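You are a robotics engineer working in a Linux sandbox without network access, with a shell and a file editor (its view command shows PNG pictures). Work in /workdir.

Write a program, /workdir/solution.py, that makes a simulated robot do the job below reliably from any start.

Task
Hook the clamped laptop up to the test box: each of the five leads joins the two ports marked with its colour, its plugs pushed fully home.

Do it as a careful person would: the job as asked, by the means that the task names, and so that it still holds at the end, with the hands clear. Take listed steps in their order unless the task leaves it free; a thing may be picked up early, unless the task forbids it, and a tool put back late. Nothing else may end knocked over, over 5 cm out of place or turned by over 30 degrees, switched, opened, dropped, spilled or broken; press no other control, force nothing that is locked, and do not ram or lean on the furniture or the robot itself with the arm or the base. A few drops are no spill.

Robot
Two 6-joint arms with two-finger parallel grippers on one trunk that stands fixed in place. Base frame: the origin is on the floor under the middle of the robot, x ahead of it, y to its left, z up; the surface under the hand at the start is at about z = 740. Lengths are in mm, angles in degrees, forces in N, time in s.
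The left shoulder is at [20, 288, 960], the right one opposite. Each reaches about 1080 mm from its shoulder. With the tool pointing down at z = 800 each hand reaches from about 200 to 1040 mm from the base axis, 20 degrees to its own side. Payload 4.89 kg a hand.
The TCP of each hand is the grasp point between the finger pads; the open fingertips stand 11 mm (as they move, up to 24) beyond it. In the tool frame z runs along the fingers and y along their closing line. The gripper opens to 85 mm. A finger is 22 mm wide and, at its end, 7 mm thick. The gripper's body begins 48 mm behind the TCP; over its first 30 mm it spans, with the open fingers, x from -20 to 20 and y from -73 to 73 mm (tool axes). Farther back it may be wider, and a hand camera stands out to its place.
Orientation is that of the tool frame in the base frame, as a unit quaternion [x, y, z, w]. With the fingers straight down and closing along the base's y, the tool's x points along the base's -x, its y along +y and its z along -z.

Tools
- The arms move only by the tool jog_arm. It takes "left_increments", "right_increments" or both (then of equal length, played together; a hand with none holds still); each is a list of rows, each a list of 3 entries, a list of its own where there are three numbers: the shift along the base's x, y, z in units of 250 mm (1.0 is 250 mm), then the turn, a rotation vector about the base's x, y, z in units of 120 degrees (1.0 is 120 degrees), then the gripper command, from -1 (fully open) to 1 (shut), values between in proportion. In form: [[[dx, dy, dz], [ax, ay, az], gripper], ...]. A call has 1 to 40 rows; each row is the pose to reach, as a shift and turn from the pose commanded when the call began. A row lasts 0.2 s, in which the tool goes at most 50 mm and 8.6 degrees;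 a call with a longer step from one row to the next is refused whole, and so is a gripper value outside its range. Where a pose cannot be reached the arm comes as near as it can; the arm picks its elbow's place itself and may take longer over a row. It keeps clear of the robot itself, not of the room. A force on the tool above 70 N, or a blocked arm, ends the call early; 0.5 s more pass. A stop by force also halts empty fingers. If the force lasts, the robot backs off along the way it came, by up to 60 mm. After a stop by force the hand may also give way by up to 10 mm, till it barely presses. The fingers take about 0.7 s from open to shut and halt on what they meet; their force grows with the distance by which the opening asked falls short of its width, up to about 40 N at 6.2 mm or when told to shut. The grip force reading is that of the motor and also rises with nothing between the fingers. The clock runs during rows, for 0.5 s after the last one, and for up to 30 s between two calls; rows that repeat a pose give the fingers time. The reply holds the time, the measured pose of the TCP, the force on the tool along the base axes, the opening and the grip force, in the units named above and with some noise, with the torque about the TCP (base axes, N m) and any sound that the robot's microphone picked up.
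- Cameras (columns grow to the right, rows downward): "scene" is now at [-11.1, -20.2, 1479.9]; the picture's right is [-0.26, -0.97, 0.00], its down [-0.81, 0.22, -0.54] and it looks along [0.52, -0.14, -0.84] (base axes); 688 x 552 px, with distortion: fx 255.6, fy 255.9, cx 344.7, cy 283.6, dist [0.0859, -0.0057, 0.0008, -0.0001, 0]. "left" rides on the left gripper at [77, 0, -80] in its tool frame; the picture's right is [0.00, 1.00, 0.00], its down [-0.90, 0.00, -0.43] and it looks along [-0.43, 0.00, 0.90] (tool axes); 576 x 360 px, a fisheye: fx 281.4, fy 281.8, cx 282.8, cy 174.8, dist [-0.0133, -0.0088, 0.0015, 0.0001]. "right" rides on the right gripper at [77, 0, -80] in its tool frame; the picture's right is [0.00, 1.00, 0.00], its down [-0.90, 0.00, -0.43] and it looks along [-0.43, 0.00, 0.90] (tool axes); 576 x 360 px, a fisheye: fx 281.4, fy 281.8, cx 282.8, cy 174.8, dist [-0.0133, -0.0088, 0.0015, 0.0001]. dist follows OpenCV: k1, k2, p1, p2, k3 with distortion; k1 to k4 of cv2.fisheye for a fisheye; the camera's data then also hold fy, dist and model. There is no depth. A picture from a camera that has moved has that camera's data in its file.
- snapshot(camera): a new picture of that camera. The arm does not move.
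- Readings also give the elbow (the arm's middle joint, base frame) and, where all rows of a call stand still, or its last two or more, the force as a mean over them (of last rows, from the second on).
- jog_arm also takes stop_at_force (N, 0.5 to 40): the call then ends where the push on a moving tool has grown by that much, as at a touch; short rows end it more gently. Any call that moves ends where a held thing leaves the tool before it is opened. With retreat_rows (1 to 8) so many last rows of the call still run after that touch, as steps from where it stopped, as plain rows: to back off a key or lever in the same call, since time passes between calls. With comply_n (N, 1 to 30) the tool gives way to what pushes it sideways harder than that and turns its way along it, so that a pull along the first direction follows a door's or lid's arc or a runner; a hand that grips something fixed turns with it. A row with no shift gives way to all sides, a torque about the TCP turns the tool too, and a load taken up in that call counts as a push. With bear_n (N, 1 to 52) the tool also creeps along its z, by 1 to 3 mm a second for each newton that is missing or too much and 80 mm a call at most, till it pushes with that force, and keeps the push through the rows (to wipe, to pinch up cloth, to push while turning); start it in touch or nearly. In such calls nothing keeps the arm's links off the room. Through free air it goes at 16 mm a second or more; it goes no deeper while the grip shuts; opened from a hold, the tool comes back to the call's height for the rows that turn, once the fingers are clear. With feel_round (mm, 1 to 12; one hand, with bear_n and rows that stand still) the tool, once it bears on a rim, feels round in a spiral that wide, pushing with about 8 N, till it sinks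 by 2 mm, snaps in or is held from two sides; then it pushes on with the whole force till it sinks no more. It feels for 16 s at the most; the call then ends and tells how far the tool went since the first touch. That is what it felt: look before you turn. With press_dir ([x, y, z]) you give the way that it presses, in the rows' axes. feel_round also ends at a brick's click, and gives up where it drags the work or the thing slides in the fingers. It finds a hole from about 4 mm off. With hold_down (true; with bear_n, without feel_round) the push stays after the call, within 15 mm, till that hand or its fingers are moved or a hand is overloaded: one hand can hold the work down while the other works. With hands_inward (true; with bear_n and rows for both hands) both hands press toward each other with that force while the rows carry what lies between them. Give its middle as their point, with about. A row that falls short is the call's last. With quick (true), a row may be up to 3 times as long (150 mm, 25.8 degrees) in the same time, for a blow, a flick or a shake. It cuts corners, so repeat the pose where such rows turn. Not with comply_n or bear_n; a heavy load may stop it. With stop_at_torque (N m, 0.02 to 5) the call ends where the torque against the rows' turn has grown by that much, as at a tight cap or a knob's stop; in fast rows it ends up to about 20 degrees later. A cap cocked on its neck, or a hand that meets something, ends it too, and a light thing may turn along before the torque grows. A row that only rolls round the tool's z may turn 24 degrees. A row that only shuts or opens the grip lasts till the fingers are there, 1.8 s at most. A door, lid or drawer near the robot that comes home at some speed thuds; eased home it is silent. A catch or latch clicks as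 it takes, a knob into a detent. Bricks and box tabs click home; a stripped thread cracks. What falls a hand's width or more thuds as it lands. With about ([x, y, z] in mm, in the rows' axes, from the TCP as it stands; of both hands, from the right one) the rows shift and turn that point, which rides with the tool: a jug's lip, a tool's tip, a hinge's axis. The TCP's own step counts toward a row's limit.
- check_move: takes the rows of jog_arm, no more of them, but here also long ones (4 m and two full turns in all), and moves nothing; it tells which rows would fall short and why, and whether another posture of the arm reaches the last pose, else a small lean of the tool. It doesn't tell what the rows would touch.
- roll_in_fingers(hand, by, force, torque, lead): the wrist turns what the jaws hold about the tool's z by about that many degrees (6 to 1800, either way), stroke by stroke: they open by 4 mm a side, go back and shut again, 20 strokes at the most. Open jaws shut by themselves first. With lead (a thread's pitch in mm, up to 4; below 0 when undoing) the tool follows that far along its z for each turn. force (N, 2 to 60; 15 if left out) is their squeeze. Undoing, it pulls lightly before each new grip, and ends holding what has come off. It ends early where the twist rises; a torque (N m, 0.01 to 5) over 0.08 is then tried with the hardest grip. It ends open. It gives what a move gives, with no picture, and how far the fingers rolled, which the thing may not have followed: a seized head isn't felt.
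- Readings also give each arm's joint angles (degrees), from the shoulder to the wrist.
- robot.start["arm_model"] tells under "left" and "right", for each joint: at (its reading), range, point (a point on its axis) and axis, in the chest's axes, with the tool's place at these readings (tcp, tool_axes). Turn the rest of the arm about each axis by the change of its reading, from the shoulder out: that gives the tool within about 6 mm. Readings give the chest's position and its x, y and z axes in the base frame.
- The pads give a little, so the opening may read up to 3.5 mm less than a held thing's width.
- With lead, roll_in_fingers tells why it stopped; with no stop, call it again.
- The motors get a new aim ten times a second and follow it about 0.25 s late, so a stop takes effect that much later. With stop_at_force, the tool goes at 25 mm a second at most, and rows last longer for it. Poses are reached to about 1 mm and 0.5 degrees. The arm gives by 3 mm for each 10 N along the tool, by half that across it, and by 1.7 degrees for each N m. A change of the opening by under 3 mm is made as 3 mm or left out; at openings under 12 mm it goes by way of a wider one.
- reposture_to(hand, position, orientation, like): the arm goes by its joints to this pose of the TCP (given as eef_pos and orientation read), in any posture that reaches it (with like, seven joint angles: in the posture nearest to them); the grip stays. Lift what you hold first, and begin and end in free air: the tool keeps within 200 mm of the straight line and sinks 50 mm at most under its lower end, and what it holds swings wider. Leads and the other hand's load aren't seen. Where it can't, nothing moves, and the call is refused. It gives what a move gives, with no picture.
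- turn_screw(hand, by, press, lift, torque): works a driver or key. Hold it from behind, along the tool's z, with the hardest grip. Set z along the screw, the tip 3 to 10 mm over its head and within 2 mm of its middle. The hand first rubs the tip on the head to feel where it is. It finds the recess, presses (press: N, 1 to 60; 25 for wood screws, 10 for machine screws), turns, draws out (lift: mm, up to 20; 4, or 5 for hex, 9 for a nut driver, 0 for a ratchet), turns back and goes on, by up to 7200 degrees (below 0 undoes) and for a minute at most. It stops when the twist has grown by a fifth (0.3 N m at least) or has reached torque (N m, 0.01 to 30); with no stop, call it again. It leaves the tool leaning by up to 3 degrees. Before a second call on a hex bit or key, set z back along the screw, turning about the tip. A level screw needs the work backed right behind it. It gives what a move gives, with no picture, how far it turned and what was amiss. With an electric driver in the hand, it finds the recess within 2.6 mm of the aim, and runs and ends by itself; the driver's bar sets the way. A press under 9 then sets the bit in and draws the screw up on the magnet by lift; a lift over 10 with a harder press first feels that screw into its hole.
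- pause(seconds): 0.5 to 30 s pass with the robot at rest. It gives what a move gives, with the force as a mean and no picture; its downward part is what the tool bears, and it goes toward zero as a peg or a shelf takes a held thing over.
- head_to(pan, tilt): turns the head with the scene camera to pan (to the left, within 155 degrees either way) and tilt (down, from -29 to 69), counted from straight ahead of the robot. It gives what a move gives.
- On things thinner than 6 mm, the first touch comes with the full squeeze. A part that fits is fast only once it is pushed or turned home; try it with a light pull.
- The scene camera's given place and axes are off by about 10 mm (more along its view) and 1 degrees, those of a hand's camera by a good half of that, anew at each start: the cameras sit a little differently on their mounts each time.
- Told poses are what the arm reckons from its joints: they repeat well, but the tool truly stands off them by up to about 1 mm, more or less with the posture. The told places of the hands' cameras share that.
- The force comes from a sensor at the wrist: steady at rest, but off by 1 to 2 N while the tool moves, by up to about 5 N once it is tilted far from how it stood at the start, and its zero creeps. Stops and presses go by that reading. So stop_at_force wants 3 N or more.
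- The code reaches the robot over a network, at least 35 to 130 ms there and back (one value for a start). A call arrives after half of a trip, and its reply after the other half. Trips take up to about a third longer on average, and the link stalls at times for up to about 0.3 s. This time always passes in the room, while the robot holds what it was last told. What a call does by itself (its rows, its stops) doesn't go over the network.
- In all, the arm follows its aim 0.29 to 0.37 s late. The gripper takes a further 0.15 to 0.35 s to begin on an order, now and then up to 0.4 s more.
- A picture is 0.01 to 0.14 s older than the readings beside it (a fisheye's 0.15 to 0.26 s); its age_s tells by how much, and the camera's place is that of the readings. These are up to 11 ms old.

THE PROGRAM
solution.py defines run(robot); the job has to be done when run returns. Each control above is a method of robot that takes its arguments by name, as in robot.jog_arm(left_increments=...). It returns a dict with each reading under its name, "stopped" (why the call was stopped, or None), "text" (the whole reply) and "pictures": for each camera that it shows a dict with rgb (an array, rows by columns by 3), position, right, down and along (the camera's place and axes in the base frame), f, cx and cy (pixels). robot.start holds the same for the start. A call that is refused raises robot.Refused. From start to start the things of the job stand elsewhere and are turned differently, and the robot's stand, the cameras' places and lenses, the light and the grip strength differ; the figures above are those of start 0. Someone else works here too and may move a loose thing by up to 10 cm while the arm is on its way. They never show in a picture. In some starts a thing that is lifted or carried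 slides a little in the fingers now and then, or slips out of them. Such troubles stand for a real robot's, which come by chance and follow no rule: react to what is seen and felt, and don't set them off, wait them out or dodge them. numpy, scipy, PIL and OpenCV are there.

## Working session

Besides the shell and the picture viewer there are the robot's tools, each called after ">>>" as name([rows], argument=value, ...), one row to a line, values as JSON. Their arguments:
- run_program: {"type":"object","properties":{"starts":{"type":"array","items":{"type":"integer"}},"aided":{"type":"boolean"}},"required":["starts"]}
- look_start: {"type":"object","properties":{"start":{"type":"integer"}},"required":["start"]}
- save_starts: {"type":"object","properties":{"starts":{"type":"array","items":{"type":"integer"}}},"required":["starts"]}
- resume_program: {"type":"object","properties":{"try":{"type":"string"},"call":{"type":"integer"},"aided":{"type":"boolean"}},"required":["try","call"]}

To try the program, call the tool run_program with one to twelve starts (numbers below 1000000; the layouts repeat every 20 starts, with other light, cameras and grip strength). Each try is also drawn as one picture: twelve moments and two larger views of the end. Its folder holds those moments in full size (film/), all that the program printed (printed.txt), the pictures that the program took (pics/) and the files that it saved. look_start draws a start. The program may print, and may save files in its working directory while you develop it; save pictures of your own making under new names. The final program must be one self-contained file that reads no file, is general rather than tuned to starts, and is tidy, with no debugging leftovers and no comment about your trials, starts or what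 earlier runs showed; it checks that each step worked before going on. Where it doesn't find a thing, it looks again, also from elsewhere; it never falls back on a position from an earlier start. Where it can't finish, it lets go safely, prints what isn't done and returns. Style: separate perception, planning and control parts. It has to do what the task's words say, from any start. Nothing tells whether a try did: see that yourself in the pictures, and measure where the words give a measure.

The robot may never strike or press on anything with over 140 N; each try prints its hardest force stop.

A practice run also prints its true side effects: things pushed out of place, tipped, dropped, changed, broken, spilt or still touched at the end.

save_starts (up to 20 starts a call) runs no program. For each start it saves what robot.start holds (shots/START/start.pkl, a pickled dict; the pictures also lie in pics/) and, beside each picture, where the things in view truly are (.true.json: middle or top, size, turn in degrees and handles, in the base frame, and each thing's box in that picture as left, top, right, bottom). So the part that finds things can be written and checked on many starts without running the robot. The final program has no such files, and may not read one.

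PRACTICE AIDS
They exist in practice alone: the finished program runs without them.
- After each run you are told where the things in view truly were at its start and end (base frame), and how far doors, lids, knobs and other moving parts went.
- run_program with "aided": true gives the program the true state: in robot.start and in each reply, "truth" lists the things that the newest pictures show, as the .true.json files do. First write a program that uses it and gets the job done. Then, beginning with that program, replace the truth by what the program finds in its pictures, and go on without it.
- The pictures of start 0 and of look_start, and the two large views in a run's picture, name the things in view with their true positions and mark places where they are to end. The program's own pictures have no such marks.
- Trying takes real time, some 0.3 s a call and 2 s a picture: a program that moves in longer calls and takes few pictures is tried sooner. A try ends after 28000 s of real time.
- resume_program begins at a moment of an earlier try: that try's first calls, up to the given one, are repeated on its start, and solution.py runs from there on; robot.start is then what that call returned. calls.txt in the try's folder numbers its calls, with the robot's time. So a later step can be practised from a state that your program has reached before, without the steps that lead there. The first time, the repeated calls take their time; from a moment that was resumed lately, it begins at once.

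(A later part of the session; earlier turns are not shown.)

```bash
cd /workdir; ls; wc -l dev/*.py; cat runs/012_start1/log.txt | head -200
```

```text
__pycache__
build.sh
dev
pics
runs
shots
solution.py
start0
tmp
   63 dev/base0.py
   90 dev/debug.py
   26 dev/geo.py
   14 dev/hooks.py
   37 dev/lib.py
  266 dev/p0_head.py
  310 dev/p1_view.py
  185 dev/p2_plugs.py
  131 dev/p3_table.py
  232 dev/p4_plan.py
  111 dev/p5_control.py
  397 dev/p6_job.py
 1862 total
#4 survey_ports right .
#28 survey_ports left .
left mount [-3.69, -4.39, 2.14, -0.44, 0.43, 0.4] ['[654.3 224.6 782.2][0. 0. 0.]', '[654.5 -70.2 782.2][0.1 0.  0. ]'] err 0.09 ['kybrg', 'ykrgb'] edge 358.0
right mount [2.84, -6.97, 5.02, 0.53, 0.09, -0.53] ['[654.6 225.3 782. ][-0.1  0.   0. ]', '[654.7 -69.8 781.9][-0.1  0.   0. ]'] err 0.11 ['kybrg', 'ykrgb'] edge 358.0
#53 choose 
      ranks v16 yellow (596,182,-73) 0.93=54 (642,196,-72) 0.92=60
      ranks v16 blue (579,90,128) 0.99=63 (617,120,127) 0.98=62
      ranks v16 red (480,153,-120) 0.94=72 (438,177,-121) 0.94=73
      ranks v16 green (395,102,-64) 0.97=85 (353,81,-62) 0.96=86
      ranks v16 black (509,87,68) 0.94=70 (465,105,68) 0.93=71
   choose  -> Move(yellow [596.1 181.5 746.4][-73.1   0.1   0.6] box 53.77 True)
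   hand_for  -> left
   examine  -> [v17, Move(yellow [596.6 179.1 746.3][-73.2  -0.2   0.2] box 53.77 True)]
   pick_grasp  -> Grasp([590.8 198.2 765.2][106.8  13.  180. ] 29.00 15.50 1.71 None)
   fit_lying yellow -> Fit([596.5 179.  746.6][-73.3  -0.3   0.2] 0.96)
      #64 to [590.8 198.1 763. ] at [591.4 197.7 765.7] F [-0.3  0.2  0.4] M [-0.09, 0.01, 0.01] op 29.4 0.1 STOP
      #65 to [591.4 197.7 765.7] at [591.6 198.  766.4] F [-0.1  0.7  1.5] M [-0.07, -0.05, 0.03] op 15.4 43.8 
   pinch  -> True
   take  -> [[-14.7  -0.   23.6][180.  -12.6 180. ], 0.18]
#65 bring left yellow box [-14.7  -0.   23.6][180.  -12.6 180. ]
      #66 to [573.6 197.7 835.1] at [572.8 197.8 835.4] F [-0.9  0.2 -1. ] M [-0.04, -0.11, 0.01] op 14.7 43.9 
      #67 to [607.8   9.7 802.1] at [606.9  10.2 802.2] F [-0.3 -0.8 -0.5] M [0.04, -0.08, 0.02] op 15.4 43.6 
   held v19 steady [ 0.  -0.1 -0.1 -0.1  0.6 -0.1] 0.78
   bring  -> [-14.7  -0.1  23.7][-179.9  -13.2  179.8]
#68 plug_in left yellow box [-14.7  -0.1  23.7][-179.9  -13.2  179.8]
      #70 to [624.    9.9 801.9] at [623.7  10.3 801.9] F [-1.3 -0.5  0.2] M [0.06, -0.16, -0.02] op 14.7 43.8 
      #71 to [627.    9.9 801.9] at [625.7  10.1 801.9] F [-4.2 -0.6 -0.3] M [0.0, -0.11, -0.03] op 14.7 44.4 
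      #72 to [630.    9.9 801.9] at [628.4  10.1 802.1] F [-5.2 -0.5 -0.2] M [0.05, -0.1, 0.01] op 14.7 43.4 
      #73 to [633.    9.9 801.9] at [629.9   9.9 802. ] F [-9.7 -0.2  0.8] M [0.04, -0.07, 0.01] op 14.7 43.6 
      #74 to [636.    9.9 801.9] at [632.5   9.8 802. ] F [-11.1  -0.    0.5] M [-0.01, -0.05, -0.02] op 14.7 44.4 
      #75 ['heard: snap']
      #75 to [639.    9.9 801.9] at [635.1   9.8 802.1] F [-12.9   0.3   1.1] M [0.04, 0.04, -0.02] op 14.7 44.0 
      #76 to [641.    9.9 801.9] at [635.2   9.8 802.2] F [-20.    1.8   2.3] M [0.06, 0.03, -0.01] op 14.7 43.1 
      #77 to [635.5   9.9 801.9] at [635.    9.8 801.9] F [-1.5 -0.9 -0.7] M [-0.02, -0.09, -0.03] op 14.7 43.9 
   push  -> home
   seated_gap v20 yellow -> -0.31
   plug_in  -> True
#80 choose 
      ranks v21 yellow (643,187,-28) 0.95=29
      ranks v21 blue (579,90,128) 0.99=63 (618,120,127) 0.98=62
      ranks v21 red (480,153,-120) 0.94=72 (437,178,-122) 0.87=81
      ranks v21 green (395,102,-54) 0.97=93 (352,81,-65) 0.97=86
      ranks v21 black (509,87,67) 0.86=78 (464,106,70) 0.78=79
   choose  -> Move(yellow [642.6 187.1 746.4][-28.3  -0.1   0.8] laptop 28.74 True)
   hand_for  -> left
   examine  -> [v22, Move(yellow [642.4 186.3 746.3][-28.1  -0.2  -0.1] laptop 28.74 True)]
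   pick_grasp  -> Grasp([617.4 199.6 765.2][151.9  13.  180. ] 29.00 24.00 4.26 None)
   fit_lying yellow -> Fit([642.5 186.4 746.7][-27.9  -0.1   0.2] 0.98)
      #91 to [617.5 199.6 763.1] at [617.6 199.5 765.7] F [-0.1 -1.1  0.2] M [0.11, -0.04, 0.04] op 29.4 0.1 STOP
      #92 to [617.6 199.5 765.7] at [617.2 199.4 766.2] F [-1.1 -1.   1.4] M [0.04, 0.05, 0.02] op 14.7 44.0 
   pinch  -> True
   take  -> [[-23.4   0.   25.3][180.  -12.7 180. ], 0.19]
#92 bring left yellow laptop [-23.4   0.   25.3][180.  -12.7 180. ]
      #93 to [554.2 199.5 834.7] at [553.4 199.6 834.6] F [ 0.1  0.3 -0.9] M [-0.07, -0.01, -0.02] op 14.7 43.7 
      #94 to [598.8 262.6 801.7] at [598.7 262.9 801.5] F [-0.7 -0.2  0.3] M [0.0, -0.13, 0.01] op 14.7 44.1 
   held v24 steady [ 0.1 -0.3  0.1 -0.3  0.4 -0.8] 0.59
   bring  -> [-23.5  -0.3  25.3][-179.2  -13.1  179.5]
#95 plug_in left yellow laptop [-23.5  -0.3  25.3][-179.2  -13.1  179.5]
      #97 to [614.8 262.6 801.7] at [614.5 262.7 801.3] F [-0.9 -0.8 -0.7] M [0.05, -0.1, 0.02] op 14.7 44.0 
      #98 to [617.8 262.6 801.7] at [616.6 262.4 801.5] F [-4.7 -0.5  0.2] M [0.06, -0.09, 0.02] op 14.7 43.8 
      #99 to [620.8 262.6 801.7] at [619.2 262.4 801. ] F [-5.6 -0.6  1. ] M [0.05, -0.14, 0.01] op 14.7 43.3 
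      #100 to [623.8 262.6 801.7] at [620.9 262.4 801.6] F [-9.9 -0.1  2.1] M [0.06, -0.11, 0.04] op 14.7 43.8 
      #101 to [626.8 262.6 801.7] at [624.4 262.1 801.4] F [-12.4  -0.1   2.1] M [0.07, -0.02, 0.02] op 14.7 43.3 
      #102 ['heard: snap']
      #102 to [629.8 262.6 801.7] at [626.  262.2 801.8] F [-14.5   0.4   2. ] M [0.05, 0.1, 0.02] op 14.7 44.1 
      #103 to [631.8 262.6 801.7] at [626.1 262.2 802. ] F [-19.2   0.7   3.1] M [0.08, 0.11, 0.01] op 14.7 43.8 
      #104 to [626.4 262.6 801.7] at [625.9 262.3 801.7] F [-4.3 -0.2 -0.3] M [0.09, 0.03, -0.06] op 14.7 44.2 
   push  -> home
   seated_gap v25 yellow -> -0.38
   plug_in  -> True
#107 choose 
      ranks v26 blue (579,90,128) 0.97=63 (618,120,127) 0.97=62
      ranks v26 red (480,153,-121) 0.94=72 (438,178,-123) 0.76=81
      ranks v26 green (381,90,-62) 0.97=87 (352,80,-65) 0.95=88
      ranks v26 black (509,88,68) 0.92=70 (464,106,70) 0.83=73
   choose  -> Move(blue [617.5 120.  745.4][127.2  -0.   -0.8] box 61.62 True)
   hand_for  -> right
   examine  -> [v27, Move(blue [616.9 119.9 745.2][128.   -0.7  -0.1] box 61.62 True)]
   pick_grasp  -> Grasp([617.9 111.7 769.1][ -55.6  -19.7 -169.4] 34.00 16.00 17.96 [-72.8  61.1   0. ])
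      #118 to [617.9 111.7 766.6] at [617.6 111.8 768.9] F [-0.1  1.7  1.9] M [-0.21, 0.03, -0.08] op 34.6 0.1 STOP
      #119 to [617.6 111.8 768.9] at [617.5 111.8 769.2] F [-0.5  1.6  1.5] M [-0.2, -0.13, -0.06] op 20.8 43.3 
   pinch  -> True
#119 set_down right [545.1 172.8 769.1][ -55.4  -19.7 -169.5] 20.00
      #120 to [545.1 172.8 789.1] at [545.6 172.8 788.9] F [ 0.4  1.5 -0.9] M [-0.22, -0.05, -0.11] op 20.8 43.9 
      #121 to [545.1 172.8 770.6] at [545.7 172.9 771. ] F [0.3 1.3 0.1] M [-0.22, -0.03, -0.09] op 20.8 44.1 
      #122 to [545.1 172.8 770.6] at [545.6 172.9 771. ] F [0.3 1.6 0.1] M [-0.24, -0.02, -0.11] op 31.4 0.1 
      #123 to [536.7 177.  818.8] at [536.9 176.8 819. ] F [0.2 0.9 0.9] M [-0.09, 0.02, -0.08] op 31.4 0.1 
#123 choose 
      ranks v28 blue (545,174,130) 0.97=60 (578,103,127) 0.90=67
      ranks v28 red (480,153,-121) 0.96=72 (438,178,-123) 0.76=81
      ranks v28 green (352,80,-64) 0.97=88 (380,90,-65) 0.97=87
      ranks v28 black (509,87,68) 0.91=70 (465,105,67) 0.82=72
   choose  -> Move(blue [545.4 173.5 745.4][130.2  -0.2  -0.7] box 59.95 True)
   hand_for  -> right
   examine  -> [v29, Move(blue [545.7 173.7 745.3][129.3  -0.3  -0.4] box 59.95 True)]
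   pick_grasp  -> Grasp([558.4 158.2 764.8][-50.7  13.  180. ] 34.00 15.50 1.71 None)
   fit_lying blue -> Fit([545.6 173.7 745. ][129.2   6.1   0.3] 0.91)
      #134 to [556.8 160.  764.1] at [556.8 159.6 764.4] F [-0.1  0.3  1. ] M [-0.07, -0.02, 0.01] op 33.9 0.1 STOP
      #135 to [556.8 159.6 764.4] at [556.6 159.4 765.3] F [-1.7 -0.3  1.8] M [-0.1, -0.18, 0.0] op 19.8 43.4 
   pinch  -> True
   take  -> [[-15.5  -0.   22.3][180.  -12.9 180. ], 0.26]
#135 bring right blue box [-15.5  -0.   22.3][180.  -12.9 180. ]
      #136 to [556.8 159.6 833.2] at [556.6 160.  833.2] F [-0.8 -0.1 -0.9] M [0.0, -0.11, -0.02] op 19.8 43.3 
      #137 to [ 611.5 -149.7  800.2] at [ 610.9 -149.3  799.8] F [0.2 1.7 0.2] M [-0.13, -0.05, -0.06] op 19.8 43.3 
   held v31 steady [ 0.4  0.4  0.3 -0.   1.5  0.1] 0.96
   bring  -> [-16.    0.4  22.2][179.9 -14.4 180. ]
#138 plug_in right blue box [-16.    0.4  22.2][179.9 -14.4 180. ]
      #140 to [ 627.4 -149.8  799.4] at [ 626.9 -149.4  799.5] F [-2.1  2.1  0.5] M [-0.18, -0.07, -0.08] op 19.8 43.9 
      #141 to [ 630.4 -149.8  799.4] at [ 628.8 -149.7  799.7] F [-6.7  0.9  0.7] M [-0.21, -0.02, -0.09] op 19.8 44.4 
      #142 to [ 633.4 -149.8  799.4] at [ 630.2 -149.8  799.9] F [-11.    1.    1.8] M [-0.24, 0.07, -0.1] op 19.8 44.0 
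      #143 to [ 636.4 -149.8  799.4] at [ 633.3 -149.8  799.7] F [-10.8   1.4   1.7] M [-0.25, 0.06, -0.1] op 19.8 44.2 
      #144 ['heard: snap']
      #144 to [ 639.4 -149.8  799.4] at [ 635.3 -149.8  799.6] F [-12.5   0.8   2.9] M [-0.13, 0.1, -0.1] op 19.8 44.3 
      #145 to [ 641.4 -149.8  799.4] at [ 635.4 -149.7  799.7] F [-19.   -0.1   3.7] M [-0.1, 0.07, -0.11] op 19.8 43.5 
      #146 to [ 635.7 -149.8  799.4] at [ 635.2 -149.8  799.5] F [-3.6  2.1  0.5] M [-0.2, -0.02, -0.08] op 19.8 43.3 
   push  -> home
   seated_gap v32 blue -> -0.50
   plug_in  -> True
#149 choose 
      ranks v33 blue (578,120,121) 0.99=42
      ranks v33 red (438,178,-121) 0.91=73 (481,152,-119) 0.85=80
      ranks v33 green (380,90,-65) 0.96=87 (351,81,-65) 0.96=88
      ranks v33 black (509,88,68) 0.92=70 (464,106,70) 0.88=78
   choose  -> Move(blue [577.9 120.4 745.4][120.8   0.   -0.7] laptop 41.94 True)
   hand_for  -> right
   examine  -> [v34, Move(blue [577.8 120.7 745.1][121.   -1.2   0.2] laptop 41.94 True)]
   pick_grasp  -> Grasp([586. 107. 763.][-59.   0. 180.] 34.00 16.00 7.16 [-34.5  28.9   0. ])
      #159 to [586.  107.  760.5] at [585.9 107.3 763.4] F [-0.1  0.7  1.4] M [-0.12, -0.06, 0.0] op 33.6 0.0 STOP
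      #160 to [585.9 107.3 763.4] at [586.2 107.3 764.4] F [-0.9  0.4  2.2] M [-0.13, -0.05, -0.01] op 19.8 44.2 
   pinch  -> True
#160 set_down right [551.6 136.  763. ][-59.1   0.1 179.9] 20.00
      #161 to [551.6 136.  783. ] at [552.  135.6 782.8] F [ 0.2  0.6 -0.8] M [-0.13, 0.0, -0.01] op 19.8 43.8 
      #162 to [551.6 136.  764.5] at [552.1 135.9 764.3] F [0.8 1.  0.7] M [-0.11, 0.08, 0.01] op 19.8 43.7 
      #163 to [551.6 136.  764.5] at [552.1 135.9 764.3] F [0.5 0.7 0.5] M [-0.06, 0.04, 0.0] op 29.4 0.1 
      #164 to [551.6 135.9 814.5] at [552.1 135.9 814.7] F [-0.5  1.2 -0.7] M [-0.16, -0.1, -0.01] op 29.4 0.0 
#164 choose 
      ranks v35 blue (543,146,124) 0.98=39
      ranks v35 red (480,153,-122) 0.98=80 (438,177,-121) 0.93=73
      ranks v35 green (351,80,-65) 0.95=88 (380,90,-65) 0.95=87
      ranks v35 black (509,88,68) 0.92=70 (464,106,70) 0.83=72
   choose  -> Move(blue [543.1 145.6 745.5][124.4  -0.1  -0.4] laptop 38.62 True)
   hand_for  -> right
   examine  -> [v36, Move(blue [543.1 145.9 745.1][124.7  -1.   -0.2] laptop 38.62 True)]
   pick_grasp  -> Grasp([554.5 129.3 764.8][-55.3  13.  180. ] 34.00 15.50 1.71 None)
   fit_lying blue -> Fit([543.  146.  745.1][124.6  -0.1   0.6] 0.95)
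      #175 to [554.2 129.7 762.6] at [554.6 129.7 765.3] F [-1.5  0.6  0.2] M [-0.09, -0.22, -0.03] op 33.9 0.0 STOP
      #176 to [554.6 129.7 765.3] at [554.6 129.7 766.1] F [-1.6 -0.1  2.2] M [-0.1, -0.03, 0.01] op 19.8 43.5 
   pinch  -> True
   take  -> [[-15.1   0.   24.7][180. -12. 180.], 0.58]
#176 bring right blue laptop [-15.1   0.   24.7][180. -12. 180.]
      #177 to [554.6 129.7 836.1] at [554.3 129.  835.6] F [-0.4  0.  -0.9] M [-0.05, -0.06, -0.03] op 19.8 44.0 
      #178 to [611.7 225.3 803.1] at [611.3 224.8 803. ] F [ 0.4  2.1 -0.6] M [-0.33, -0.04, -0.07] op 19.8 44.4 
   held v38 steady [ 0.3  0.6  0.2 -0.1  0.4  0.2] 0.92
   bring  -> [-15.4   0.6  24.6][179.8 -12.4 180. ]
#179 plug_in right blue laptop [-15.4   0.6  24.6][179.8 -12.4 180. ]
      #181 to [627.7 224.8 802.7] at [627.1 225.4 802.6] F [-1.7  2.2 -0.4] M [-0.32, -0.06, -0.09] op 19.8 43.9 
      #182 to [630.7 224.8 802.7] at [628.4 225.1 802.8] F [-5.7  2.4 -1. ] M [-0.41, 0.04, -0.12] op 19.8 44.0 
      #183 to [633.7 224.8 802.7] at [630.  225.3 802.8] F [-10.3   2.5   0.5] M [-0.26, 0.11, -0.05] op 19.8 43.9 
      #184 to [636.7 224.8 802.7] at [631.2 225.4 802.8] F [-14.3   0.7   1.4] M [-0.27, 0.28, -0.08] op 19.8 43.8 
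      #185 ['heard: snap']
      #185 to [639.7 224.8 802.7] at [635.2 225.5 802.9] F [-11.6   1.3   1.2] M [-0.3, 0.15, -0.03] op 19.8 43.6 
      #186 to [641.7 224.8 802.7] at [635.2 225.5 802.9] F [-17.5  -2.1   2.7] M [-0.39, 0.16, -0.01] op 19.8 43.5 
      #187 to [635.5 224.8 802.7] at [635.  225.5 802.7] F [-0.3  2.5 -0.3] M [-0.25, 0.04, -0.03] op 19.8 43.8 
   push  -> home
   seated_gap v39 blue -> -0.60
   plug_in  -> True
#190 choose 
      ranks v40 red (480,153,-121) 0.98=72 (439,177,-120) 0.91=75
      ranks v40 green (351,81,-64) 0.97=88 (380,90,-65) 0.95=87
      ranks v40 black (509,87,68) 0.93=70 (465,106,68) 0.90=71
   choose  -> Move(black [509.2  87.5 745.7][67.9 -0.1 -0.1] box 70.07 True)
   hand_for  -> right
   examine  -> [v41, Move(black [509.3  88.7 745.4][68.4 -0.6  0.3] box 70.07 True)]
   pick_grasp  -> Grasp([501.9  69.9 765.5][-111.6   13.  -180. ] 24.90 15.50 1.71 None)
   fit_lying black -> Fit([509.3  88.6 745.9][68.4 -1.  11.8] 1.00)
      #201 to [501.8  69.7 763.4] at [501.9  69.8 765.9] F [-0.3  1.2  0.7] M [-0.14, -0.12, -0.04] op 25.3 0.1 STOP
      #202 to [501.9  69.8 765.9] at [501.8  69.8 766.2] F [-0.3  1.4  0.9] M [-0.24, -0.06, -0.03] op 10.9 43.2 
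   pinch  -> True
   take  -> [[-14.9   0.   24.5][180.  -12.6 180. ], 0.00]
#202 bring right black box [-14.9   0.   24.5][180.  -12.6 180. ]
      #203 to [501.9  69.8 835.5] at [501.6  69.4 835.4] F [-0.5  1.8 -0.9] M [-0.24, -0.14, -0.05] op 10.9 44.0 
      #204 to [611.4 -29.7 802.5] at [610.9 -30.4 802.1] F [0.1 1.5 0. ] M [-0.18, 0.04, -0.05] op 10.9 43.9 
   held v43 steady [ 0.2  0.3  0.1  0.   0.4 -0.1] 0.64
   bring  -> [-15.1   0.3  24.4][-179.9  -13.   180. ]
#205 plug_in right black box [-15.1   0.3  24.4][-179.9  -13.   180. ]
      #207 to [627.4 -30.  802.3] at [627.  -29.8 802. ] F [-2.6  1.7  0.3] M [-0.29, -0.01, -0.08] op 10.9 44.1 
      #208 to [630.4 -30.  802.3] at [628.8 -29.9 802.3] F [-6.7  0.9  1.4] M [-0.27, 0.11, -0.08] op 10.9 43.6 
      #209 to [633.4 -30.  802.3] at [630.3 -30.1 802.1] F [-11.1   1.    2.2] M [-0.26, -0.02, -0.1] op 10.9 43.6 
      #210 to [636.4 -30.  802.3] at [633.  -30.1 802.1] F [-12.    0.7   2.5] M [-0.26, 0.17, -0.07] op 10.9 43.8 
      #211 ['heard: snap']
      #211 to [639.4 -30.  802.3] at [635.1 -30.2 802.4] F [-15.7   0.3   2.2] M [-0.21, 0.12, -0.08] op 10.9 43.9 
      #212 to [641.4 -30.  802.3] at [635.4 -30.1 802.5] F [-21.9   0.    3.3] M [-0.3, 0.26, -0.13] op 10.9 44.2 
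      #213 to [635.7 -30.  802.3] at [635.1 -30.2 802.2] F [-3.3  2.2  0.5] M [-0.23, 0.09, -0.05] op 10.9 43.9 
   push  -> home
   seated_gap v44 black -> -0.59
   plug_in  -> True
#216 choose 
      ranks v45 red (438,178,-121) 0.92=74 (472,158,-132) 0.54=105
      ranks v45 green (351,81,-65) 0.97=88 (380,90,-65) 0.96=87
      ranks v45 black (465,106,68) 0.89=51
```

```bash
cd /workdir; cat dev/p6_job.py
```

```text
class Job:
    """The whole task, step by step."""

    def __init__(self, robot):
        self.robot = robot
        self.hands = [Hand(robot, "left"), Hand(robot, "right")]
        self.active = None
        self.site = None
        self.litter = None
        self.middle = np.array([600.0, 0.0, NOMINAL_TABLE_Z])
        self.tried, self.unseen, self.misgripped = Places(), Places(), Places()
        self.tugs, self.turnovers = dict.fromkeys(LEADS, 0), dict.fromkeys(LEADS, 0)
        self.not_home = set()

    # ---- Getting about ----

    def route(self, hand, goal):
        return hand.route(goal, self.middle[2] + TRAVEL_HEIGHT)

    def park(self, hand):
        place = [480.0, self.middle[1] / 2 + hand.sign * 490.0, self.middle[2] + 290.0]
        hand.glide(*self.route(hand, Pose(place, FINGERS_DOWN)), opening=FULL_OPENING, rest=0)

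    def use(self, hand):
        if self.active not in (None, hand):
            self.park(self.active)
        self.active = hand

    def look_from(self, hand, tools):
        """A picture from the first of the tool poses that the arm can take."""
        self.use(hand)
        tool = next((tool for tool in tools if hand.reaches(*self.route(hand, tool))), None)
        if tool is None:
            raise Setback(f"the {hand.side} hand cannot get to its viewpoint")
        hand.glide(*self.route(hand, tool), opening=FULL_OPENING)
        return hand.look()

    def look_down(self, hand, target, distance, lean=-CAMERA_TILT):
        tilts = ((0.0, lean), (-30.0 * hand.sign, lean), (0.0, lean + 15.0), (0.0, lean + 30.0))
        return self.look_from(hand, (viewpoint(self.site.blocks, target, distance, tool_axes(*tilt)) for tilt in tilts))

    # ---- Finding the ports ----

    def find_devices(self):
        for hand in self.hands:
            self.park(hand)
        for pan, tilt in ((0, 52), (-15, 58), (15, 58), (0, 40)):
            self.robot.head_to(pan=pan, tilt=tilt)
            view = View(self.robot.snapshot(camera="scene")["pictures"]["scene"])
            frames = {device: find_device(view, device) for device in DEVICES}
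            if all(frames.values()):
                middle = Pose((frames[LAPTOP].p + frames[BOX].p) / 2, frames[BOX].R)
                self.middle = middle.p - PORT_HEIGHT * UP
                return frames, find_table_edge(view, middle)
        raise Setback("the laptop and the box were not both found")

    def survey_ports(self, hand, frames, is_rough):
        """Looks at each row of ports from several sides, keeping well clear while its place is rough."""
        self.use(hand)
        survey = hand.survey = Survey(frames)
        for device in DEVICES:
            for distance, heading, lean, roll in SURVEY_VIEWS:
                if survey.seen(device) < 4:
                    frame = survey.frames[device]
                    blocks = [block for other in DEVICES for block in device_blocks(other, survey.frames[other])]
                    margin = 65.0 if is_rough and not survey.sightings else 18.0 if survey.seen(device) > 1 else 30.0
                    tool = viewpoint(blocks, frame.p, distance, tool_axes(frame.heading + heading, lean, roll), margin)
                    path = [tool] if survey.seen(device) else self.route(hand, tool)
                    if hand.reaches(*path):
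                        hand.glide(*path)
                        survey.add(hand.look(), device)
            if survey.seen(device) < 3:
                raise Setback(f"the ports of the {device.name} were not made out")

    def prepare(self):
        frames, edge = self.find_devices()
        left, right = self.hands
        self.survey_ports(right, frames, is_rough=True)
        self.survey_ports(left, right.survey.frames, is_rough=False)
        self.middle = np.mean([frame.p for frame in left.survey.frames.values()], 0) - PORT_HEIGHT * UP
        self.site = Site(left.survey, edge)

    # ---- Choosing a plug ----

    def choose(self):
        """Looks over the table, from more places if a plug is missing, and picks the next plug."""
        site = self.site
        xs, ys = np.arange(-420.0, 150.0, 2.0), np.arange(-560.0, 560.0, 2.0)
        missing = [lead for lead in LEADS if site.open_ports(lead)]
        views, moves = [], []
        for x, y in OVERVIEW_PLACES:
            views.append(self.look_down(self.active, site.frame.apply([x, y, 0]), 385.0))
            litter = find_litter(views[-1], site, site.frame, xs, ys)
            self.litter = litter if len(views) == 1 else self.litter
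            for lead in list(missing):
                fits = [Fit(fit.pose, fit.support - 0.15 * self.unseen.count(lead, fit.pose))
                        for fit in find_plugs(views[-1], lead, site, site.frame, xs, ys)]
                fits = sorted(fits, key=lambda fit: -fit.support)[:len(site.open_ports(lead))]
                moves += rank_moves(views[-1], site, lead, fits, litter)
                if fits and fits[0].support > SURE_SUPPORT:
                    missing.remove(lead)
            if not missing:
                break
        for lead, device in product(missing, DEVICES):
            if (device, lead) in site.seated:
                pose = guess_free_end(views[0], lead, site.survey.port(device, lead), site)
                moves += [Move(lead, pose, site.open_ports(lead)[0], 70.0, is_seen=False)] if pose else []
        return min(moves, key=lambda move: move.cost + 3.0 * self.tried.count(move.lead, move.pose) ** 2, default=None)

    def path_to_port(self, hand, move, tool):
        """The way of a hand that takes a plug with that tool pose and carries it to its port."""
        held = squared_hold(tool.inverse() @ move.pose)
        inserted = insertion_pose(move.lead, hand.survey.port(move.device, move.lead), held, move.lead.tip_length + 8.0)
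        return [*self.route(hand, tool), tool.shifted(CARRY_HEIGHT * UP), inserted]

    def hand_for(self, move):
        """The hand whose wrist suits the plug's heading, unless the other one reaches better."""
        heading, side = move.pose.heading, self.site.frame.local(move.pose.p)[1]
        liking = side / 450.0 - np.sin(np.radians(heading))
        hands = sorted(self.hands, key=lambda hand: -hand.sign * liking)
        if self.tried.count(move.lead, move.pose) % 4 > 1:
            hands.reverse()
        axes = tool_axes(heading, GRASP_LEAN)
        tool = floored(Pose(body_middle(move.lead, move.pose), axes), 30.0, self.site.table_z)
        for to_port, hand in product((True, False), hands):
            self.use(hand)
            if hand.reaches(*(self.path_to_port(hand, move, tool) if to_port else self.route(hand, tool))):
                return hand
        return hands[0]

    # ---- Taking it ----

    def examine(self, hand, move):
        """A close look at the plug. Returns the picture and the move as that picture has it."""
        lead, pose = move.lead, move.pose
        span = np.arange(-130.0, 130.0, 2.0)
        misses = self.unseen.count(lead, pose)
        for _ in range(3):
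            view = self.look_from(hand, close_viewpoints(self.site, lead, pose)[2 * misses % 8:])
            fits = find_plugs(view, lead, self.site, Pose([*pose.p[:2], self.site.table_z]), span, span)
            fit = min(fits, key=lambda fit: np.linalg.norm(fit.pose.p - pose.p) - 150.0 * fit.support, default=None)
            if fit is None:
                break
            if np.linalg.norm(fit.pose.p - pose.p) < 30.0:
                return view, replace(move, pose=fit.pose, is_seen=True)
            if fit.support < SURE_SUPPORT:
                break
            pose = fit.pose
        self.unseen.add(lead, move.pose)
        if move.is_seen and not misses:
            raise Setback(f"the {lead.name} plug is not where it was seen")
        return view, replace(move, pose=pose, is_seen=False)

    def pick_grasp(self, hand, move, view):
        """The cheapest grasp that the arm can reach. A tug gets dearer with each one made."""
        site, lead, pose = self.site, move.lead, move.pose
        trace = trace_cable(view, lead, pose, site)
        self.litter = self.litter.apart_from(lead, pose, trace)
        litter = find_litter(view, site, pose.levelled(site.table_z), np.arange(-220.0, 30.0), np.arange(-160.0, 160.0))
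        litter = litter.without(view, lead, pose, trace)
        firm = next((grasp for grasp in firm_grasps(lead, pose, litter, site)
                     if move.is_seen and hand.reaches(*self.path_to_port(hand, move, grasp.tool))), None)
        misgrips = self.misgripped.count(lead, pose)
        margin = firm.cost + 30.0 * misgrips - TUG_COST * (1 + self.tugs[lead]) if firm else np.inf
        loose = [grasp for grasp in loose_grasps(lead, pose, trace, litter, site, move.is_seen and misgrips < 2)
                 if grasp.cost < margin] if margin > 0 else []
        for tug in islice(tugs_in_order(lead, pose, loose, self.litter, site), max(misgrips - 2, 0), None):
            end = tug.tool.shifted(tug.shift)
            if hand.reaches(*self.route(hand, tug.tool), end.shifted(TUG_LIFT * UP), end):
                return tug
        if firm is None:
            raise Setback(f"the {lead.name} plug cannot be grasped where it lies")
        return firm

    def hover_over(self, hand, grasp, opening):
        above = grasp.tool.shifted(45.0 * UP)
        hand.glide(*hand.route(above, min(hand.aim.p[2], self.site.table_z + TRAVEL_HEIGHT)), opening=opening)

    def pinch(self, hand, tool, opening, leeway, overshoot=2.5):
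        """Comes down to a touch and shuts the fingers, unless they stop more than leeway too high."""
        hand.move(tool.shifted(40.0 * UP), tool.shifted(-overshoot * UP), opening=opening, step=4.0, stop_at_force=4.0)
        if hand.pose.p[2] - tool.p[2] > leeway:
            return False
        hand.set_grip(0.0)
        return hand.opening > 1.5

    def take(self, hand, move, view, grasp):
        """Pinches the plug by its flanks. Returns its frame in the tool, and its roll as it lay."""
        lead, table_z = move.lead, self.site.table_z
        self.hover_over(hand, grasp, grasp.opening + 14.0)
        fit = fit_lying([view, hand.look()], lead, move.pose, table_z)
        if fit.support < 0.45:
            self.misgripped.add(lead, move.pose)
            raise Setback(f"the {lead.name} plug does not lie as it seemed to")
        tool = fit.pose.unrolled() @ move.pose.unrolled().inverse() @ grasp.tool
        is_piled = tool.p[2] > grasp.tool.p[2] + 3.5
        if not self.pinch(hand, tool, grasp.opening, lead.height / 2 - 1.5, 0.5 if is_piled else 2.5) or not (
                lead.height - 1.5 < hand.opening < np.hypot(lead.width, lead.height * (not lead.is_round)) + 1.0):
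            self.misgripped.add(lead, move.pose)
            raise Setback(f"the fingers did not close on the {lead.name} plug")
        return squared_hold(hand.pose.inverse() @ fit.pose), plug_roll(lead, fit.pose)

    def tug(self, hand, move, grasp):
        """Drags a plug that cannot be grasped firmly where it lies to a free spot."""
        self.hover_over(hand, grasp, grasp.opening)
        if not self.pinch(hand, grasp.tool, grasp.opening, 25.0):
            self.misgripped.add(move.lead, move.pose)
            raise Setback(f"the fingers missed the {move.lead.name} lead")
        self.tugs[move.lead] += 1
        self.set_down(hand, Pose(grasp.tool.p + grasp.shift, hand.aim.R), TUG_LIFT)

    def set_down(self, hand, tool, lift):
        """Takes what is held to a tool pose on the table, at a height of lift, and lets go of it."""
        start = hand.aim.shifted(max(tool.p[2] + lift - hand.aim.p[2], 0.0) * UP)
        hand.move(start, tool.shifted(lift * UP), step=5.0, angle=4.0, stop_at_force=10.0)
        hand.move(hand.aim.shifted((tool.p[2] + 1.5 - hand.aim.p[2]) * UP), step=5.0, stop_at_force=5.0)
        hand.set_grip(hand.opening + 10.0)
        hand.move(hand.aim.shifted(-25.0 * hand.aim.R[:, 2] + 25.0 * UP), step=15.0)

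    def lay_aside(self, hand, lead, held, roll=0.0):
        """Lays a plug that sits badly in the fingers on a free spot, rolled over by roll, to be picked up afresh."""
        site = self.site
        plug = hand.aim @ held
        middle = site.frame.local(body_middle(lead, plug))
        x, y, _ = site.frame.apply([min(middle[0], -110.0), middle[1], 0])
        lying = lying_pose(lead, x, y, plug.heading, site.table_z, roll)
        tool = lying @ held.inverse()
        tool = tool.shifted(max(site.table_z - tool.apply(hand_points(lead.width + 10.0))[:, 2].min(), 0.0) * UP)
        shift, _ = best_shift(lead, lying, tool, self.litter, site, distances=(1, 35, 70, 105, 140)) or (0.0, 0.0)
        self.set_down(hand, tool.shifted(shift), max(hand.aim.p[2] - tool.p[2], TUG_LIFT))

    def righting_roll(self, hand, lead, roll):
        """By how much to roll a plug that is not held by its flanks, so that it falls flat when let go."""
        if lead.is_round or hand.opening > (lead.width + lead.height) / 2:
            return -0.5 * np.clip(roll, -60.0, 60.0)
        self.turnovers[lead] += 1
        return np.copysign(50.0, roll) * (1 if self.turnovers[lead] % 2 else -1)

    # ---- Plugging it in ----

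    def bring(self, hand, lead, device, held):
        """Carries the plug to its port. Returns its frame in the tool by then, or None if that won't do."""
        site, port = self.site, hand.survey.port(device, lead)
        hover = insertion_pose(lead, port, held, -35.0, (0.0, CARRY_HEIGHT - PORT_HEIGHT))
        room = min(-75.0 - site.frame.local((hand.aim @ held).p)[0], 0.0)
        clear = hand.aim.shifted(12.0 * UP + room * port.R[:, 0])
        lifted = clear.shifted((hover.p[2] - clear.p[2]) * UP)
        hand.glide(hand.aim.shifted(12.0 * UP), clear, lifted, step=15.0, rest=0)
        hand.glide(hover, insertion_pose(lead, port, held, -14.0), step=24.0, angle=5.5)
        view = hand.look()
        if hand.opening < lead.height - 1.5:
            raise Setback(f"the {lead.name} plug has slipped out")
        fit = find_held(view, lead, view.tool @ held)
        held = upright_hold(lead, view.tool.inverse() @ fit.pose)
        inserted = insertion_pose(lead, port, held, lead.tip_length).apply(hand_points(lead.width))
        return held if fit.support > 0.55 and holds_flanks(lead, hand.opening) and site.clearance(inserted) > 0 else None

    def push(self, hand, port, deepest):
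        """Pushes toward the port in short steps. Returns "home", "blocked" at the rim or "stuck" inside."""
        start, idle, ahead = hand.aim, hand.force, port.R[:, 0]
        asked, gone, touch, outcome = 2.5, 0.0, None, None
        while outcome is None:
            asked += 3.0
            hand.move(start.shifted(asked * ahead), step=1.5, rest=2)
            last, gone, force = gone, (hand.pose.p - start.p) @ ahead, (idle - hand.force) @ ahead
            if touch is None and force > 3.0:
                touch = gone
            if hand.heard_snap:
                hand.move(start.shifted((asked + 2.0) * ahead), step=1.0, rest=1)
                outcome = "home"
            elif force > 13.0 and gone - last < 0.45 and gone - touch < 0.9 and gone < deepest - 4.0:
                outcome = "blocked"
            elif force > MAX_PUSH or gone > deepest + 3.0 or hand.reading["stopped"]:
                outcome = "stuck"
        hand.move(start.shifted(((hand.pose.p - start.p) @ ahead + 0.3) * ahead), step=4.0)
        return outcome

    def release_at(self, hand, lead, port):
        """Lets go of a plug in its port. Returns the gap that is left, or None if it fell out."""
        hand.set_grip(lead.width + 9.0)
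        hand.glide(hand.aim.shifted(42.0 * UP - 6.0 * port.R[:, 0]), step=14.0)
        return seated_gap(hand.look(), lead, port)

    def press_home(self, hand, lead, port, gap):
        """Shuts the fingers behind the body of a plug that is part way in, and pushes on its back."""
        plug = port @ Pose([-gap, 0, 0])
        behind = plug.apply([-lead.length - PAD_HALF_WIDTH - 2.5, 0, finger_reach(10.0) - 7.0])
        tool = Pose(behind, tool_axes(port.heading, 0.0))
        hand.glide(*hand.route(tool, tool.p[2] + 45.0), opening=lead.width + 9.0, step=15.0)
        hand.set_grip(0.0)
        outcome = self.push(hand, port, gap + 3.0)
        return outcome, self.release_at(hand, lead, port)

    def record(self, device, lead, outcome, gap):
        """Notes whether a port holds its plug, and whether that is home."""
        self.site.seated.discard((device, lead))
        self.not_home.discard((device, lead))
        if gap is None and outcome != "home":
            raise Setback(f"the {lead.name} plug is not in the {device.name}")
        self.site.seated.add((device, lead))
        if outcome != "home" and gap > HOME_GAP:
            self.not_home.add((device, lead))

    def plug_in(self, hand, lead, device, held):
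        """Feels the held plug into its port and lets go. Returns False if it did not enter."""
        port = hand.survey.port(device, lead)
        for shift in ENTRY_SHIFTS:
            hand.glide(insertion_pose(lead, port, held, -3.0, shift), step=6.0, angle=2.0, rest=2)
            outcome = self.push(hand, port, lead.tip_length + 3.0)
            if outcome != "blocked":
                gap = self.release_at(hand, lead, port)
                if gap is not None and (outcome != "home" or gap > HOME_GAP):
                    outcome, gap = self.press_home(hand, lead, port, max(gap, 0.0))
                self.record(device, lead, outcome, gap)
                return True
        hand.move(insertion_pose(lead, port, held, -25.0, (0, 25.0)), step=10.0)
        return False

    def connect(self, move):
        """One turn at a plug: it ends in its port, or lying where it is easier to take."""
        lead, hand = move.lead, self.hand_for(move)
        self.tried.add(lead, move.pose)
        view, move = self.examine(hand, move)
        grasp = self.pick_grasp(hand, move, view)
        if grasp.shift is not None:
            return self.tug(hand, move, grasp)
        taken, roll = self.take(hand, move, view, grasp)
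        if abs(roll) > 30.0 or not holds_flanks(lead, hand.opening):
            return self.lay_aside(hand, lead, taken, self.righting_roll(hand, lead, roll))
        held = self.bring(hand, lead, move.device, taken)
        if held is None or not self.plug_in(hand, lead, move.device, held):
            self.lay_aside(hand, lead, taken)

    # ---- Checking and ending ----

    def inspect(self):
        """Looks at every port; doubtful ones get a closer look, and their plugs another push."""
        for device, hand in sorted(zip(DEVICES, self.hands), key=lambda pair: pair[1] is not self.active):
            view = self.look_down(hand, hand.survey.frames[device].apply([-20.0, 0, 0]), 170.0, lean=-15.0)
            for lead in LEADS:
                port = hand.survey.port(device, lead)
                gap, is_seated = seated_gap(view, lead, port), (device, lead) in self.site.seated
                if is_seated != (gap is not None) or (is_seated and gap > HOME_GAP) or (device, lead) in self.not_home:
                    outcome, gap = None, seated_gap(self.look_down(hand, port.apply([-20.0, 0, 0]), 135.0, 0.0), lead, port)
                    if gap is not None and gap > HOME_GAP:
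                        outcome, gap = self.press_home(hand, lead, port, gap)
                    self.record(device, lead, outcome, gap)

    def let_go(self, hand):
        """Opens the fingers, low over the table if they carry something, and lifts the hand clear."""
        if hand.asked == 0.0:
            depth = -self.site.frame.local(hand.aim.p)[0]
            if hand.opening > 1.5 and hand.aim.p[2] > self.site.table_z + 45.0:
                tool = hand.aim.shifted(min(depth - 110.0, 0.0) * self.site.frame.R[:, 0])
                lift = tool.p[2] - self.site.table_z - 27.0
                self.set_down(hand, tool.shifted(-lift * UP), lift)
            else:
                hand.set_grip(hand.opening + 10.0)
        hand.move(hand.aim.shifted(max(self.middle[2] + TRAVEL_HEIGHT - hand.aim.p[2], 0.0) * UP), step=25.0, rest=2)

    def unfinished(self):
        done = self.site.seated - self.not_home if self.site else set()
        return [(device, lead) for device, lead in product(DEVICES, LEADS) if (device, lead) not in done]

    def work(self):
        for _ in range(MAX_TURNS):
            try:
                if self.site is None:
                    self.prepare()
                move = self.choose() if len(self.site.seated) < 2 * len(LEADS) else None
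                if move:
                    self.connect(move)
                    continue
                self.inspect()
                if not self.unfinished():
                    break
            except (Setback, self.robot.Refused) as setback:
                print("Trying again:", setback)
                if self.active:
                    self.let_go(self.active)

    def finish(self):
        if self.active:
            self.let_go(self.active)
            self.park(self.active)
        for device, lead in self.unfinished():
            print(f"Not done: the {lead.name} plug is not home in the {device.name}.")
        if not self.unfinished():
            print("All five leads are plugged in.")


def run(robot):
    job = Job(robot)
    try:
        job.work()
    finally:
        job.finish()
```

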